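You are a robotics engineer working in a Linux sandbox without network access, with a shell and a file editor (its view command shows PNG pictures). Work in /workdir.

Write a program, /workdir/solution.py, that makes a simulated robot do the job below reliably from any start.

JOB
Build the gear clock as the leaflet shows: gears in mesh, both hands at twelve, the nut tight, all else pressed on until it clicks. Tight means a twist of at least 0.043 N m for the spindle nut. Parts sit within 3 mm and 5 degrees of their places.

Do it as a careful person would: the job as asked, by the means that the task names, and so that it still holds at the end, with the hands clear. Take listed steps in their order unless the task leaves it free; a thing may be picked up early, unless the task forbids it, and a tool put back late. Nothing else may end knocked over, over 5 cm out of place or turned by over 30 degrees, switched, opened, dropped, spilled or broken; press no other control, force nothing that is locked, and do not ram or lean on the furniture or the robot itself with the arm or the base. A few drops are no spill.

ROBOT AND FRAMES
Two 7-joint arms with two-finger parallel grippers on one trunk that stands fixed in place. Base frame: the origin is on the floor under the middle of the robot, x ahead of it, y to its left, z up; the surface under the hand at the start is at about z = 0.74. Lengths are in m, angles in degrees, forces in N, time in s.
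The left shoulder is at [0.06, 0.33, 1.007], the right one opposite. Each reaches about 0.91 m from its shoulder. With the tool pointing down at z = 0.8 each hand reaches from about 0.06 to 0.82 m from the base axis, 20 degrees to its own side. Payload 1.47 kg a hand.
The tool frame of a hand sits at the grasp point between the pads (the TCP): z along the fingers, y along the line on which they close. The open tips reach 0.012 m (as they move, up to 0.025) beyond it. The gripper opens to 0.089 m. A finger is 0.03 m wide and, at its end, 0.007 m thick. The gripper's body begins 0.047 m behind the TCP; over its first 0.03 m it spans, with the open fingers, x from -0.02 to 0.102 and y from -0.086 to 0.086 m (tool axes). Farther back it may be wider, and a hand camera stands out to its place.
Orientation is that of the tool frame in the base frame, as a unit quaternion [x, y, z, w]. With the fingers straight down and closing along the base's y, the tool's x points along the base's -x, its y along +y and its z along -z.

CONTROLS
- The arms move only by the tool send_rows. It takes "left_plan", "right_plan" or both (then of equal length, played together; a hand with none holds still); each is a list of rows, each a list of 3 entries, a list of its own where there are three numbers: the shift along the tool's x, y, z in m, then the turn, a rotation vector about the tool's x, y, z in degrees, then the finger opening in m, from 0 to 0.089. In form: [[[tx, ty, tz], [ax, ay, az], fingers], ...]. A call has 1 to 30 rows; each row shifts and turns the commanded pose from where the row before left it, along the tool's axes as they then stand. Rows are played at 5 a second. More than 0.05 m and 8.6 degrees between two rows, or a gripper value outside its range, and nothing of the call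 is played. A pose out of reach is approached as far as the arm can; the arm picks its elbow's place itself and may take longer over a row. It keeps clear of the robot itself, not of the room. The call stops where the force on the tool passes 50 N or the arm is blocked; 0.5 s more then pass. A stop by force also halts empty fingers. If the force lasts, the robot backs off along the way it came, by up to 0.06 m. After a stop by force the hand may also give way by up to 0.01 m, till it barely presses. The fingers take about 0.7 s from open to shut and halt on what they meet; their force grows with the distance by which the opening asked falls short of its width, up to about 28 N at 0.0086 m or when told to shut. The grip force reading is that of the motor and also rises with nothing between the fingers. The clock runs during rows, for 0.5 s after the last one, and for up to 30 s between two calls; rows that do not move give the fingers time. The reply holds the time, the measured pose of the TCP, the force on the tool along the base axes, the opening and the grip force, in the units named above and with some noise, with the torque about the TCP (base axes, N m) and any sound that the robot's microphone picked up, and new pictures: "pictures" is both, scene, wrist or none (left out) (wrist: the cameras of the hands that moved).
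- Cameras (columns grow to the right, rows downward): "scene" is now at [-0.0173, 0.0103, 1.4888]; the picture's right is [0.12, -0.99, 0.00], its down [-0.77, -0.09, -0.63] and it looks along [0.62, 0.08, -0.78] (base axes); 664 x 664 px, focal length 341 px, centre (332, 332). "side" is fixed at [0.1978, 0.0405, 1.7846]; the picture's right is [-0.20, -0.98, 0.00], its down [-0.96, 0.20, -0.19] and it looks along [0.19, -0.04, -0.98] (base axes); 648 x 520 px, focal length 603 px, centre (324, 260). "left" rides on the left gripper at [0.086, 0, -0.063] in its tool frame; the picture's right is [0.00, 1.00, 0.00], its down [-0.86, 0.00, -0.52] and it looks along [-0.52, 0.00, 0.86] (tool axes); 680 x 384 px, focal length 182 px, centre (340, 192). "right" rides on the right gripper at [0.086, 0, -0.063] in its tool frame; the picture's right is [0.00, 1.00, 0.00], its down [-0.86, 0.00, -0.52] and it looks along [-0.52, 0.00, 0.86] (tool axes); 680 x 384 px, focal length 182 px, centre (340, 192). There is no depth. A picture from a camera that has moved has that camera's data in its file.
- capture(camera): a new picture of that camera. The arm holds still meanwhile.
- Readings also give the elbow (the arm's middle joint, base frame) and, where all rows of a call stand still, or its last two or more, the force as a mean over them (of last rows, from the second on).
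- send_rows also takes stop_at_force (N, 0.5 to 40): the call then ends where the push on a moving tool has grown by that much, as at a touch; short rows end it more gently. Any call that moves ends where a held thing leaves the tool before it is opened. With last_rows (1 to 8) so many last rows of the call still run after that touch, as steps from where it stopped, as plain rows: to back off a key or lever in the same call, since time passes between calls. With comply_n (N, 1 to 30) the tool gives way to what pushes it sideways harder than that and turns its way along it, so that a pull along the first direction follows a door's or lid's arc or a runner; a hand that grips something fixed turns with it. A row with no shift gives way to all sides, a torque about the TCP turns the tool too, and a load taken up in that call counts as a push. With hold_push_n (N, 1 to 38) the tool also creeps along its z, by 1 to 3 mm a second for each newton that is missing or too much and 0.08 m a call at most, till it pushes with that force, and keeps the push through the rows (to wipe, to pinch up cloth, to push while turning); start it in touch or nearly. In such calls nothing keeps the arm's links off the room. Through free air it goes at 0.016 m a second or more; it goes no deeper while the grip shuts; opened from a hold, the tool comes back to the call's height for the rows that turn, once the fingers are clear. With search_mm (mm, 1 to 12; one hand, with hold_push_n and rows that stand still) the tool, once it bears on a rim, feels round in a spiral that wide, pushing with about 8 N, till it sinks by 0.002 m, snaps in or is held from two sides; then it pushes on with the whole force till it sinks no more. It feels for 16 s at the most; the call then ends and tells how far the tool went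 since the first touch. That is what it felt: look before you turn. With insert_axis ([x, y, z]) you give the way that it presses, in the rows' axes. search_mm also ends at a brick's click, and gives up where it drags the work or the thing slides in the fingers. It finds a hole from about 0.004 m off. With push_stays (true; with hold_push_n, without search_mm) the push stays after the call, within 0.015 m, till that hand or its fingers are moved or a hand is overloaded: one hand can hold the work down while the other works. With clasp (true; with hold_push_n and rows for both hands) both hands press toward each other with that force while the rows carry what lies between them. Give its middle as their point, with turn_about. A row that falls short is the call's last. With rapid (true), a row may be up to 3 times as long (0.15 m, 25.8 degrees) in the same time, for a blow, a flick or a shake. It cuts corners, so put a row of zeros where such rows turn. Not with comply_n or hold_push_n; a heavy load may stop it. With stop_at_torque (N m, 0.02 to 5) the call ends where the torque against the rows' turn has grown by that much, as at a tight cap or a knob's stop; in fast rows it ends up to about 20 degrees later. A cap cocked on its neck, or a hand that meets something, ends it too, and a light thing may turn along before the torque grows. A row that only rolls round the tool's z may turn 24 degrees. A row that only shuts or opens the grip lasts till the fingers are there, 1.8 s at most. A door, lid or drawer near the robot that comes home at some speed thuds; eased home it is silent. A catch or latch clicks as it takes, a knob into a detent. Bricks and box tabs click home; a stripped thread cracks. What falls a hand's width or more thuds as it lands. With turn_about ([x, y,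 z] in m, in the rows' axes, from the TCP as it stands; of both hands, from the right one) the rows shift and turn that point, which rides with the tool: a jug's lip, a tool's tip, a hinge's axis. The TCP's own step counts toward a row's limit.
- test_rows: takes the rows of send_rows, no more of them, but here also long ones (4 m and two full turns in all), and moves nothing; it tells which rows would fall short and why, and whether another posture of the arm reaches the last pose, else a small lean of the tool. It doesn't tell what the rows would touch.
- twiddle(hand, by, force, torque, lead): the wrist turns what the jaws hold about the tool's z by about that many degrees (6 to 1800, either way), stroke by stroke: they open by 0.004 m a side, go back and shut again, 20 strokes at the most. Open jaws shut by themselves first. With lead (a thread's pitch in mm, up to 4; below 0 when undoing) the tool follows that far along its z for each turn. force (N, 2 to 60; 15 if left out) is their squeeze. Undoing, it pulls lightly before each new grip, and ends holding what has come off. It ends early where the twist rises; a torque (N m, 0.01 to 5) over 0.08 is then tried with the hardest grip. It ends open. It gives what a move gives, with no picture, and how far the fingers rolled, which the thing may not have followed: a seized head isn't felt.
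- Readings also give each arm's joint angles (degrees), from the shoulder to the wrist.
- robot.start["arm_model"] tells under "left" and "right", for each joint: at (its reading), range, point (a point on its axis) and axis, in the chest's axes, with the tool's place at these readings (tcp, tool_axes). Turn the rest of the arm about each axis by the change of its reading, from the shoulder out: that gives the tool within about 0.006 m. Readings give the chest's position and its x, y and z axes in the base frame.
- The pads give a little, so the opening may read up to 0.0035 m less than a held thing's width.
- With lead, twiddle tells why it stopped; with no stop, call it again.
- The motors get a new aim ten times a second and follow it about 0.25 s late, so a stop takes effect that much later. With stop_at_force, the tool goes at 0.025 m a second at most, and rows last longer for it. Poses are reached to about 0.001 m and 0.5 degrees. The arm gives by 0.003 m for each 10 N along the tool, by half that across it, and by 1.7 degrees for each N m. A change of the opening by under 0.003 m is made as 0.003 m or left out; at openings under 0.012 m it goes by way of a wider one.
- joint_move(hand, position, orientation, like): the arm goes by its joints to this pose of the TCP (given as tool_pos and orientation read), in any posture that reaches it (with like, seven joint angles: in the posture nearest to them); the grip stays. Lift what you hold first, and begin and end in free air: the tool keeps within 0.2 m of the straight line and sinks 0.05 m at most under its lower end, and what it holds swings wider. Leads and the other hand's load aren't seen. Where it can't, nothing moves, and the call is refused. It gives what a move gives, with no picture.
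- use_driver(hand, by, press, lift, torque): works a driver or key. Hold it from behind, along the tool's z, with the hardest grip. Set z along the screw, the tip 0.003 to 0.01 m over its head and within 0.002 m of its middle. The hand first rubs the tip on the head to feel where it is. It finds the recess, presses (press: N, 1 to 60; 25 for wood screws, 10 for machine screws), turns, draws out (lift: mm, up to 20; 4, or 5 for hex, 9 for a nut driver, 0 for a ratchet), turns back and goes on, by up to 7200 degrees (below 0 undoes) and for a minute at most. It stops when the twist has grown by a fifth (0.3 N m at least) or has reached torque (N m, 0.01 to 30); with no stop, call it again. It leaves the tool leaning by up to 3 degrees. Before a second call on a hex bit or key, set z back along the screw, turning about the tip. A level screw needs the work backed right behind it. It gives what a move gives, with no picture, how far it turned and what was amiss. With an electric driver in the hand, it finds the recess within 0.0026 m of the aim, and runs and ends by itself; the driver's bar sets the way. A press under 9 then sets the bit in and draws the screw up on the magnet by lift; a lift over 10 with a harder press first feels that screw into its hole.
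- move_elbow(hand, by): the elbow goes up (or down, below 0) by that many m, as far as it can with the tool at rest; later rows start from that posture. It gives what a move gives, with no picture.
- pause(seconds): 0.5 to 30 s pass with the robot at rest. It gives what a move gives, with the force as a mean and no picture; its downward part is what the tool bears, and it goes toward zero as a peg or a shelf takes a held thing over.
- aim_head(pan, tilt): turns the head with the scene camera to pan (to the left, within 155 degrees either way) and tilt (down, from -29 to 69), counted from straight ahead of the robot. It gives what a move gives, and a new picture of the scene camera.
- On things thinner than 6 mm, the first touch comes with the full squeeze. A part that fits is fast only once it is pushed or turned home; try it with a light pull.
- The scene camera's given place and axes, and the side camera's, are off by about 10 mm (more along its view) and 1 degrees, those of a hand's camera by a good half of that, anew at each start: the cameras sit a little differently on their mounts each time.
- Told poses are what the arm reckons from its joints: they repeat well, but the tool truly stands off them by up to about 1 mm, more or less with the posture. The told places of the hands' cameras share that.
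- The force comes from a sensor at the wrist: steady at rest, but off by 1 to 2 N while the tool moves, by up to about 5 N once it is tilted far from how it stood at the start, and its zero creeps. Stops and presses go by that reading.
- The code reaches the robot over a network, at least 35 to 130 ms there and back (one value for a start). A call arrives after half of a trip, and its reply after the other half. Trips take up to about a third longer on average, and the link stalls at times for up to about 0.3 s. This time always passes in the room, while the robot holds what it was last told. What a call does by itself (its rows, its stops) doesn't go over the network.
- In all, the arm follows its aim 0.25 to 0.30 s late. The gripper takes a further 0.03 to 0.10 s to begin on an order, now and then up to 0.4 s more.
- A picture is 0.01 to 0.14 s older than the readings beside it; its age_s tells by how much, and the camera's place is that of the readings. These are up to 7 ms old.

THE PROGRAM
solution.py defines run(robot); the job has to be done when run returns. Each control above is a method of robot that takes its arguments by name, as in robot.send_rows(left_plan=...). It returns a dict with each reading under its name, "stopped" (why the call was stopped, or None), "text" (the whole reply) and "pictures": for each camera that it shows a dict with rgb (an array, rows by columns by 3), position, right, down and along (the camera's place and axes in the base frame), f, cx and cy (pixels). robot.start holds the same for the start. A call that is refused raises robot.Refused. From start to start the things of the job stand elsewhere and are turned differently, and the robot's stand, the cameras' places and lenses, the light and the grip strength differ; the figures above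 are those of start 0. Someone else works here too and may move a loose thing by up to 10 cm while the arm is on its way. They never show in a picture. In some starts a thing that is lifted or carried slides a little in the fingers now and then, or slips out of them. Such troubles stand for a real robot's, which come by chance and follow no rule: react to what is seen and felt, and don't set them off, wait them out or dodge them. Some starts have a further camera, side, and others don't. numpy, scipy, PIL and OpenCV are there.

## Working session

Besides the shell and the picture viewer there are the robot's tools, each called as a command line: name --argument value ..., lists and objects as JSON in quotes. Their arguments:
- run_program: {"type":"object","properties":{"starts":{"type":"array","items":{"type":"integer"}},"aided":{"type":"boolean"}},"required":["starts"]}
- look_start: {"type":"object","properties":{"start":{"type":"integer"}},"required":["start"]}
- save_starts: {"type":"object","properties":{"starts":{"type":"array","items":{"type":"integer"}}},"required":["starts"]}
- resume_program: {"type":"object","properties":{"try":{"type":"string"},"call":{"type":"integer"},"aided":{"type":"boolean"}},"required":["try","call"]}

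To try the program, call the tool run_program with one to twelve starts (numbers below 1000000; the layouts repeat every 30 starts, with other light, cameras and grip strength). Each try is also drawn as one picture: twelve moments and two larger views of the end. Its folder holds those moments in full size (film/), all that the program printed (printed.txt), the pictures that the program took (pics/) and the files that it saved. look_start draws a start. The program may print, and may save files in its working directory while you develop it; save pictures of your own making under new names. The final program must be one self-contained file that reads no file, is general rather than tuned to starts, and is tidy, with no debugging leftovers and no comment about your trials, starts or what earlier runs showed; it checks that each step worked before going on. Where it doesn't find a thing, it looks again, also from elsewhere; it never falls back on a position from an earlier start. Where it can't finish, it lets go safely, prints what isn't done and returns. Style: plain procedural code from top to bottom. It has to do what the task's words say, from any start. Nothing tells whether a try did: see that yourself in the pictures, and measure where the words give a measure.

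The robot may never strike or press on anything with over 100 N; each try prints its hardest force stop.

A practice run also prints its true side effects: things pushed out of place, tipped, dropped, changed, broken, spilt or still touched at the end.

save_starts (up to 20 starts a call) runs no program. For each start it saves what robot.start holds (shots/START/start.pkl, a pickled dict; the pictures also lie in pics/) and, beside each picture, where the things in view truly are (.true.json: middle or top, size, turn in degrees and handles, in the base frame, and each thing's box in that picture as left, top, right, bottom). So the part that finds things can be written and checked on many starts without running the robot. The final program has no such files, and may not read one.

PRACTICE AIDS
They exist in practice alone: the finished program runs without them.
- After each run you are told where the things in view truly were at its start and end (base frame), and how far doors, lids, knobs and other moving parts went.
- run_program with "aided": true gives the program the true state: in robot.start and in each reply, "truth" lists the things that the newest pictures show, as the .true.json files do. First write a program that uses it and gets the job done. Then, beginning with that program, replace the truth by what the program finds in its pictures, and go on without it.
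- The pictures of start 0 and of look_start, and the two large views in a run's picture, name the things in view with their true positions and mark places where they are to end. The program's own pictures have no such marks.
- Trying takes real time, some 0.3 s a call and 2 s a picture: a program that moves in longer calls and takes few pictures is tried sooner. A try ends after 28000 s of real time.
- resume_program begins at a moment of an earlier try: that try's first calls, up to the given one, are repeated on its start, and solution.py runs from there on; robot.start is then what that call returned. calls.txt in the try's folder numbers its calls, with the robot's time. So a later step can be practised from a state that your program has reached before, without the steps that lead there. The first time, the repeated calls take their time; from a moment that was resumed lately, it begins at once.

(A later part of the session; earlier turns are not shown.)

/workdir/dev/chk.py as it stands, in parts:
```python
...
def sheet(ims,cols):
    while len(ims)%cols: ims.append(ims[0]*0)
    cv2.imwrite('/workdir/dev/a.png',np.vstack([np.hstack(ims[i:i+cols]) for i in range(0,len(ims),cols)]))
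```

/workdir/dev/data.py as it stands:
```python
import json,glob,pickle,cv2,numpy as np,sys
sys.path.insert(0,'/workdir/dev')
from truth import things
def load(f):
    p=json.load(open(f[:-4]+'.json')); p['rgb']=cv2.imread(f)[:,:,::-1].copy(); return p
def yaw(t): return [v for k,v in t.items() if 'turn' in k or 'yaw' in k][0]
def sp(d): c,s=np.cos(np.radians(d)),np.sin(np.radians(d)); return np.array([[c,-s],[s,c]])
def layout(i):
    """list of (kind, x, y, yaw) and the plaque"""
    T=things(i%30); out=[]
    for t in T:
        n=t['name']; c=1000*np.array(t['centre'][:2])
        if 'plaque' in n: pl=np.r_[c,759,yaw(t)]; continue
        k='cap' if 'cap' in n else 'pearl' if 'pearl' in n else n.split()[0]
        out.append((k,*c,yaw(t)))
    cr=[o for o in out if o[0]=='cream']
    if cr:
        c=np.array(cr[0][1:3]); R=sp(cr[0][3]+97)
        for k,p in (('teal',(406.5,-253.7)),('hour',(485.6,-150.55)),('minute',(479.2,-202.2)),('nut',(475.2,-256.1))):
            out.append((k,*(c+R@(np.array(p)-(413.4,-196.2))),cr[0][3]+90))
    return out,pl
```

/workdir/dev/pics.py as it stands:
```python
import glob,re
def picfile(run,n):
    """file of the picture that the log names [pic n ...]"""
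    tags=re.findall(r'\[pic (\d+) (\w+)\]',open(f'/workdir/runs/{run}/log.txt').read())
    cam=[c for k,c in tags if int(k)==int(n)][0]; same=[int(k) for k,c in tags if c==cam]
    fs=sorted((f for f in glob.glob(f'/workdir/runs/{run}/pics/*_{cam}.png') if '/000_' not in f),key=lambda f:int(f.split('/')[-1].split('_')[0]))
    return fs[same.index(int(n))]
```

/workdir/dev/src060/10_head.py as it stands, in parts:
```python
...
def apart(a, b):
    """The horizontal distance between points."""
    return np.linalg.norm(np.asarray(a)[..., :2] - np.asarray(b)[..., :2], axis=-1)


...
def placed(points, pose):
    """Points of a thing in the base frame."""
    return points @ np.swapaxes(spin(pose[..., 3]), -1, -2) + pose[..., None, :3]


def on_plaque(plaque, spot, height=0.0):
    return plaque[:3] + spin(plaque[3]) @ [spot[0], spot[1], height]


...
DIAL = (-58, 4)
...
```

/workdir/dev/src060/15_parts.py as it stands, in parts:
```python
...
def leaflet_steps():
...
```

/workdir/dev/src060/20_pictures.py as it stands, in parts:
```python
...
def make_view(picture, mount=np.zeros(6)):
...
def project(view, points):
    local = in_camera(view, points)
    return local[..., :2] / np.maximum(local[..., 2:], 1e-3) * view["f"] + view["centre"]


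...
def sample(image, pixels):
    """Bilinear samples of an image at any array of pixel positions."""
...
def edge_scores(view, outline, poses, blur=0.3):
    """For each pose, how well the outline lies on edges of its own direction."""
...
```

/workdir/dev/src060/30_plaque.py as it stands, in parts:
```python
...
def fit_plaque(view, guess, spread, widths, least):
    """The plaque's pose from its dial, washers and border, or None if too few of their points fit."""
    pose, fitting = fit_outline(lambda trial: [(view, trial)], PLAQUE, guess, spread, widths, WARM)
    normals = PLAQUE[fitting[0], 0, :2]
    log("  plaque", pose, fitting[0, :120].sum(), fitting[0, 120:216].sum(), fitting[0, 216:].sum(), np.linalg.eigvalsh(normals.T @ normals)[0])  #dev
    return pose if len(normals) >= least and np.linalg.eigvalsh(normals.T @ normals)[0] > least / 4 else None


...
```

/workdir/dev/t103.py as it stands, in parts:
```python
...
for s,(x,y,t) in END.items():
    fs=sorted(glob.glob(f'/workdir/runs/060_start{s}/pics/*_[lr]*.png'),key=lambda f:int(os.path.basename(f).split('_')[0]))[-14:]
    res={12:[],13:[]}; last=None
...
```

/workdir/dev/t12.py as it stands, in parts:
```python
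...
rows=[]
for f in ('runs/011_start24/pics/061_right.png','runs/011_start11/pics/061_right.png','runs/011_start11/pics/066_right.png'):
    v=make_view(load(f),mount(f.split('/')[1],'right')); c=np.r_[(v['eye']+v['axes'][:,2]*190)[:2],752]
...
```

View /workdir/dev/a.png

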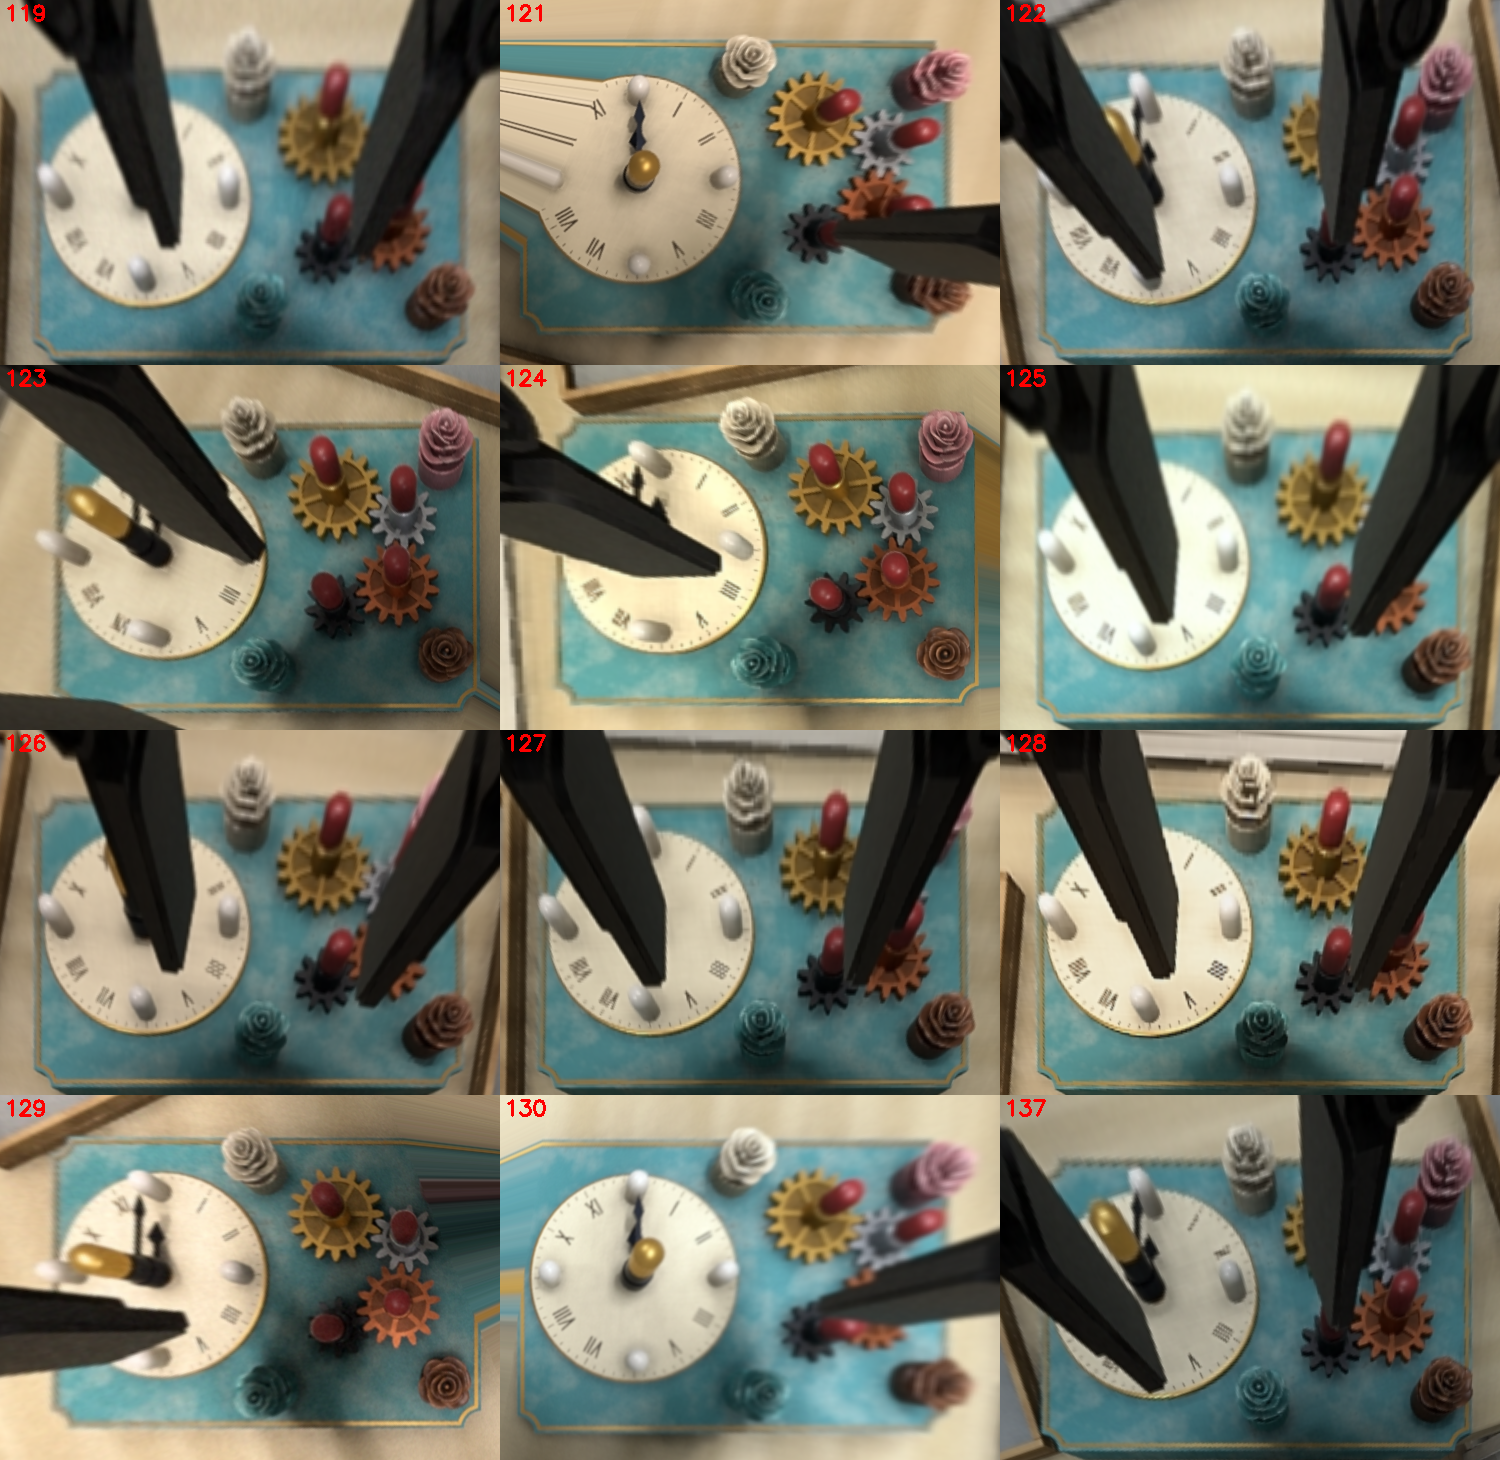

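```bash
cd /workdir/dev && cat > t104.py <<'E'
import chk; chk.log=lambda *a:None
from chk import *
import json,glob,os
END={119:(546,-37,-94),121:(476,-16,16),122:(483,8,-100),123:(380,0,-159),124:(592,-75,170),125:(420,100,-86),126:(489,7,-81),127:(545,118,-90),128:(552,62,-88),129:(468,-47,156),130:(538,81,4),137:(437,-30,-109)}
steps=leaflet_steps(); ims=[]
for s,(x,y,t) in END.items():
    al=sorted(glob.glob(f'/workdir/runs/060_start{s}/pics/*_[lr]*.png'),key=lambda f:int(os.path.basename(f).split('_')[0]))
    print(s,' '.join(os.path.basename(f).replace('_left.png','L').replace('_right.png','R') for f in al[16:]) if s in (119,121,125,127,137) else len(al))
    best=(-1,)
    for f in al[-14:]:
        d=json.load(open(f[:-4]+'.json')); d['rgb']=cv2.imread(f)[...,::-1].copy(); v=make_view(d)
        pl=fit_plaque(v,np.array([x,y,758.,t]),[6,6,5,2],[10,8,6,4,3,2,1.5,1.5],72)
        if pl is None or apart(pl,np.array([x,y]))>15: continue
        sc=sum(edge_scores(v,steps[i].part.blade,np.array([np.r_[on_plaque(pl,DIAL,steps[i].home),pl[3]+90+e] for e in range(-6,7,2)]),.7).max() for i in (12,13))
        if sc>best[0]: best=(sc,v,pl)
    _,v,pl=best
    gx,gy=np.meshgrid(np.linspace(-128,12,300),np.linspace(84,-56,300))
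    P=placed(np.c_[gx.ravel(),gy.ravel(),0*gx.ravel()+14],pl)
    im=np.clip(sample(v['rgb'],project(v,P)).reshape(300,300,3),0,255).astype('u1')[...,::-1].copy(); cv2.putText(im,str(s),(4,20),0,.7,(0,0,255),2); ims.append(im)
sheet(ims,4)
E
timeout 300 python3 t104.py
```

```text
119 062L 071R 085R 092R 104L 106L 120L 131L 139L 141L 154L 171L 179L 181L 193L 214L 223L 225L 237L 243L 263L 265L 274L 277L 289L 296L 313L 315L 327L 338L 352L 354L 366L 377L 387L 392R 394R 406R 412R 437R 439R 451R 461R 484R 486R 498R 518R 543R 545R 557R 564R 590R 592R 594R 606R 614R 635R 638R 641R 646L 648L 653R 658L 663R 669L 674R 676R 687R 696R 712R 714R 716R 719R 721R 733R 743R 750R 784R 825R 863R 962R 964R 966R 977R 987R 1004R 1006R 1008R 1019R 1028R 1044R 1046R 1058R 1068R 1086R 1088R 1090R 1101R 1112R
121 063L 065L 083L 088L 108L 124L 129L 147L 152L 169L 183L 221L 231L 239L 241L 253L 262L 304L 334L 341L 343L 355L 377L 388L 390L 401L 436L 473L 488L 499L 501L 513L 530L 543L 545L 557L 567L 584L 586L 598L 606L 625L 627L 638L 650L 664L 667R 669R 680R 691R 716R 718R 730R 735R 744R 765R 767R 779R 785R 810R 812R 814R 826R 848R 871R 873R 884R 891R 906R 909R 911R 922R 928R 945R 948R 950R 961R 971R 977R 1012R 1043R 1085R 1121R 1123R 1125R 1136R 1144R 1162R 1164R 1175R 1185R 1205R 1207R 1219R 1248R 1265R 1267R 1278R 1289R
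122 104
123 106
124 102
125 061L 063L 078L 097L 107L 109L 123L 134L 168L 204L 212L 214L 226L 242L 278L 286L 288L 300L 326L 354L 362L 364L 376L 386L 397L 400L 411L 424L 441L 444L 455L 468L 485L 487L 499L 534L 545L 563L 566R 568R 570R 582R 608R 632R 634R 636R 648R 654R 674R 677R 679R 690R 700R 717R 719R 721R 732R 738R 767R 769R 771R 783R 790R 807R 809R 812R 815L 817L 820L 823L 828R 830R 841R 849R 856R 878R 880R 882R 885R 887R 889R 900R 906R 914R 942R 979R 1031R 1048R 1050R 1052R 1063R 1075R 1085R 1102R 1104R 1106R 1118R 1124R 1139R 1141R 1152R 1168R 1187R 1189R 1200R 1209R
126 102
127 062L 064L 079L 091L 104L 107L 120L 132L 140L 142L 155L 166L 175L 177L 189L 202L 214L 216L 228L 235L 250L 252L 264L 274L 285L 287L 299L 310L 326L 328L 342L 352L 356L 361L 364L 381L 394L 400L 418L 423R 430L 432L 439R 460L 473L 479L 504R 511L 513L 519R 531R 541R 566R 573L 575L 577L 584R 595R 602R 625R 632L 644L 679L 706R 714L 725L 736L 757L 759L 765R 767R 769R 789L 801L 807L 827L 829L 835R 837R 858L 870L 878L 888L 914L 958L 988L 1042R 1049L 1051L 1063L 1075L 1085L 1106R 1108R 1120R 1163R 1185R 1187R 1198R 1204R 1218R 1220R 1231R 1237R
128 116
129 104
130 116
137 063L 066L 068L 070L 073L 079L 082L 084L 098L 127L 140L 142L 155L 197L 224L 232L 234L 246L 268L 275L 277L 290L 298L 304L 312L 314L 326L 346L 364L 366L 378L 400L 414L 416L 427L 450L 467L 469L 481L 506L 524L 529R 531R 543R 551R 561R 588R 590R 602R 612R 632R 634R 645R 651R 671R 673R 684R 699R 720R 722R 734R 744R 763R 767R 769R 780R 787R 803R 805R 807R 810R 812R 823R 836R 847R 886R 916R 958R 994R 996R 1007R 1020R 1037R 1039R 1050R 1068R 1084R 1087R 1098R 1122R 1137R 1139R 1151R 1161R
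```

View /workdir/dev/a.png

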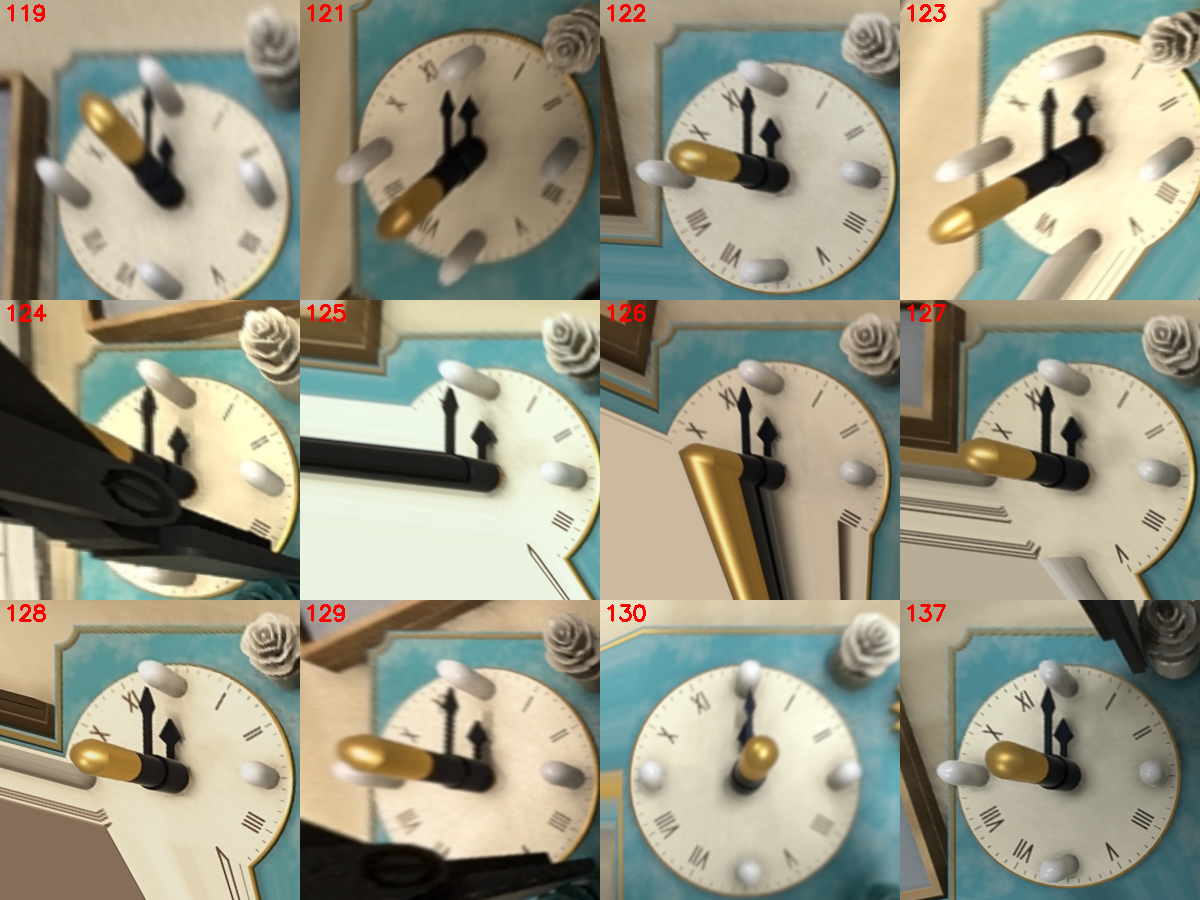

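```bash
cd /workdir/dev && cat > t105.py <<'E'
import cv2,glob,numpy as np,sys,os
L=[(119,[265,274,641,646,674,676]),(121,[83,88,108,124,147,169]),(125,[809,815,828,830,880,885]),(127,[352,356,361,364,381,400]),(137,[63,66,68,70,73,79])]
rows=[]
for s,ns in L:
    r=[]
    for n in ns:
        f=glob.glob(f'/workdir/runs/060_start{s}/pics/{n:03d}_*.png')[0]
        im=cv2.resize(cv2.imread(f)[:300,130:550],(266,190),interpolation=cv2.INTER_AREA); cv2.putText(im,f'{s}:{n}',(4,16),0,.55,(0,0,255),2); r.append(im)
    rows.append(np.hstack(r))
cv2.imwrite('a.png',np.vstack(rows))
for s in (122,123,124,126,128,129,130):
    al=sorted(glob.glob(f'/workdir/runs/060_start{s}/pics/*_[lr]*.png'),key=lambda f:int(os.path.basename(f).split('_')[0]))
    n=[int(os.path.basename(f).split('_')[0]) for f in al[16:]]
    print(s,[(a,b) for a,b in zip(n,n[1:]) if 3<b-a<6], [a for a,b,c,d in zip(n,n[1:],n[2:],n[3:]) if d-a<14])
E
python3 t105.py; cmp ../solution.py final_060.py && cmp ../solution.py ../runs/060_start119/solution.py && echo same
```

```text
122 [(623, 627)] [214, 621, 664, 666]
123 [(371, 375)] [662]
124 [(363, 368)] [696]
126 [] [627, 676, 678]
128 [(384, 389), (544, 549), (561, 566), (664, 669)] [106, 544, 549, 551, 553, 555, 557, 566, 710]
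129 [] [591, 648]
130 [(355, 360), (374, 379), (654, 659), (667, 672), (672, 677), (677, 682)] [651, 654, 659, 662, 664, 672]
same
```

View /workdir/dev/a.png

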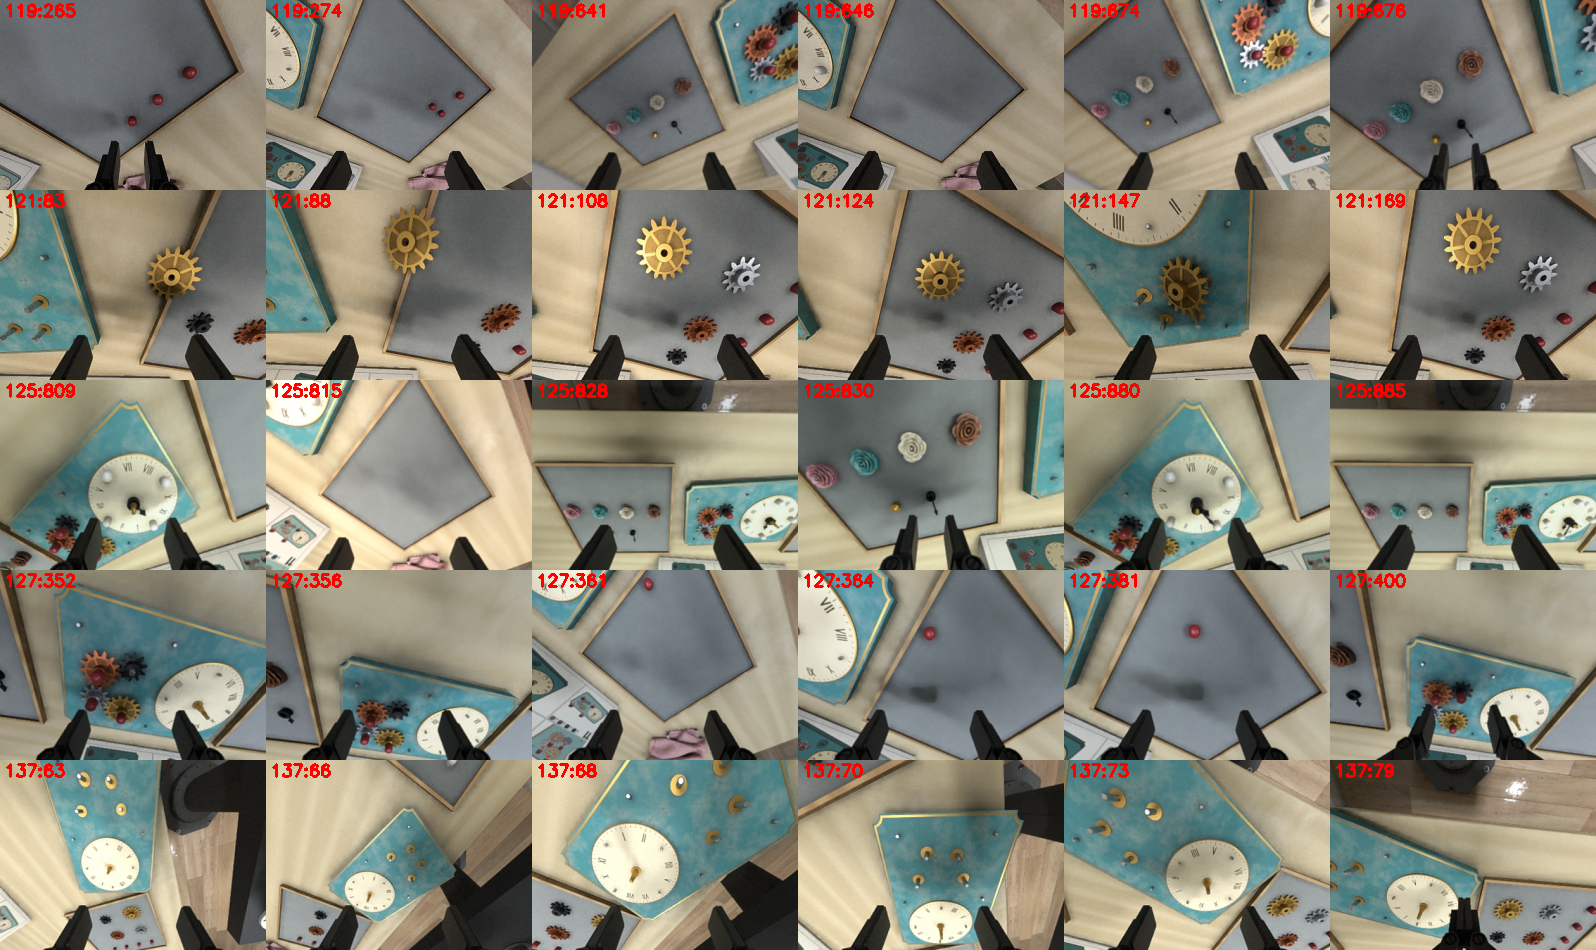

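```bash
cd /workdir/dev && sed -i 's/^L=.*/import re\ndef near(s,a,b):\n    n=sorted(int(os.path.basename(f).split("_")[0]) for f in glob.glob(f"\/workdir\/runs\/060_start{s}\/pics\/*_[lr]*.png")); n=[k for k in n if a<=k<=b]; return [n[int(i)] for i in np.linspace(0,len(n)-1,6)]\nL=[(128,near(128,100,140)),(128,near(128,515,585)),(130,near(130,350,382)),(130,near(130,645,690))]/; /^for s in (122/,$d' t105.py && python3 t105.py
```

```text
(no output)
```

View /workdir/dev/a.png

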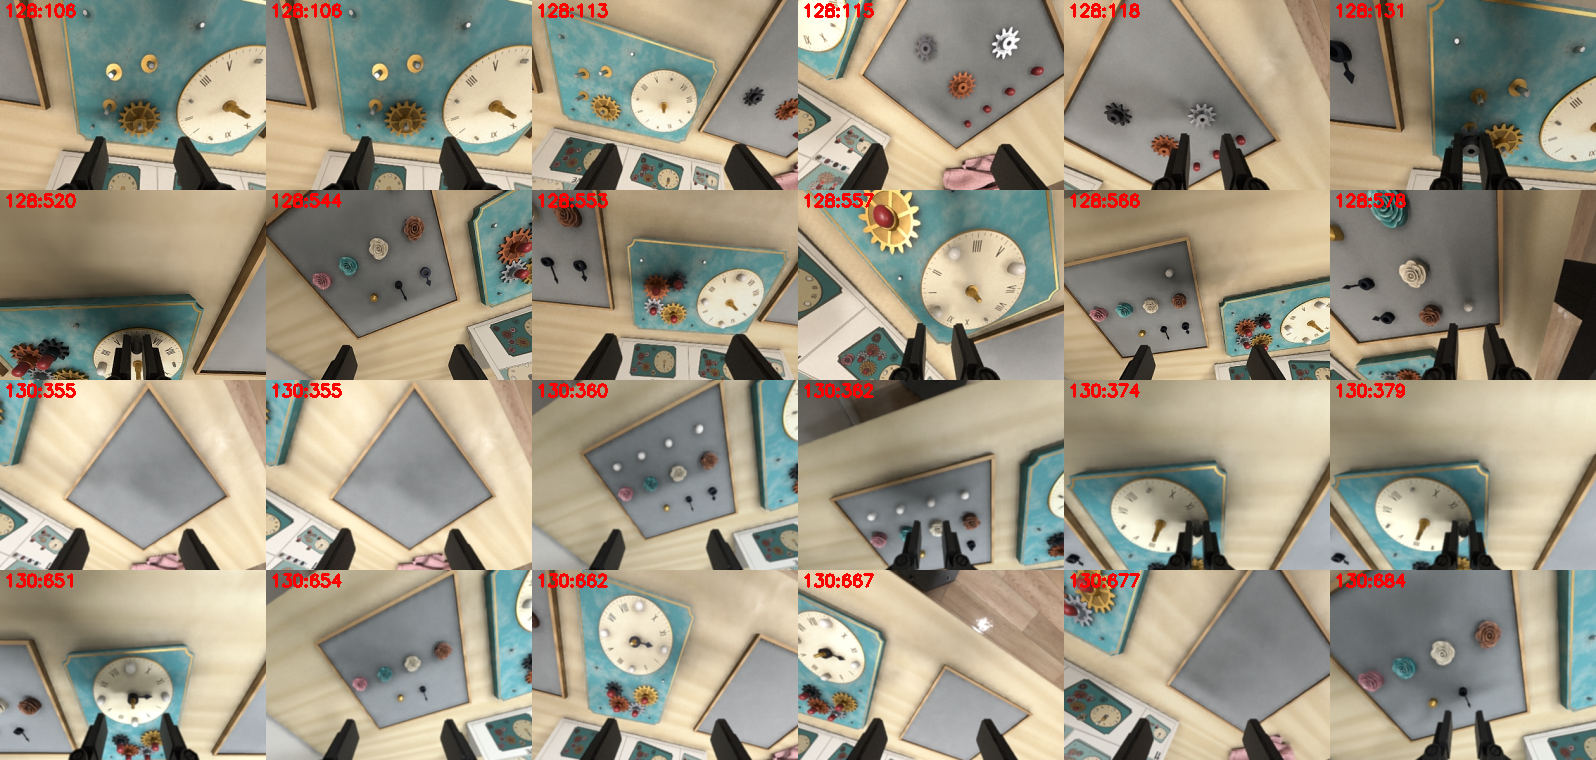

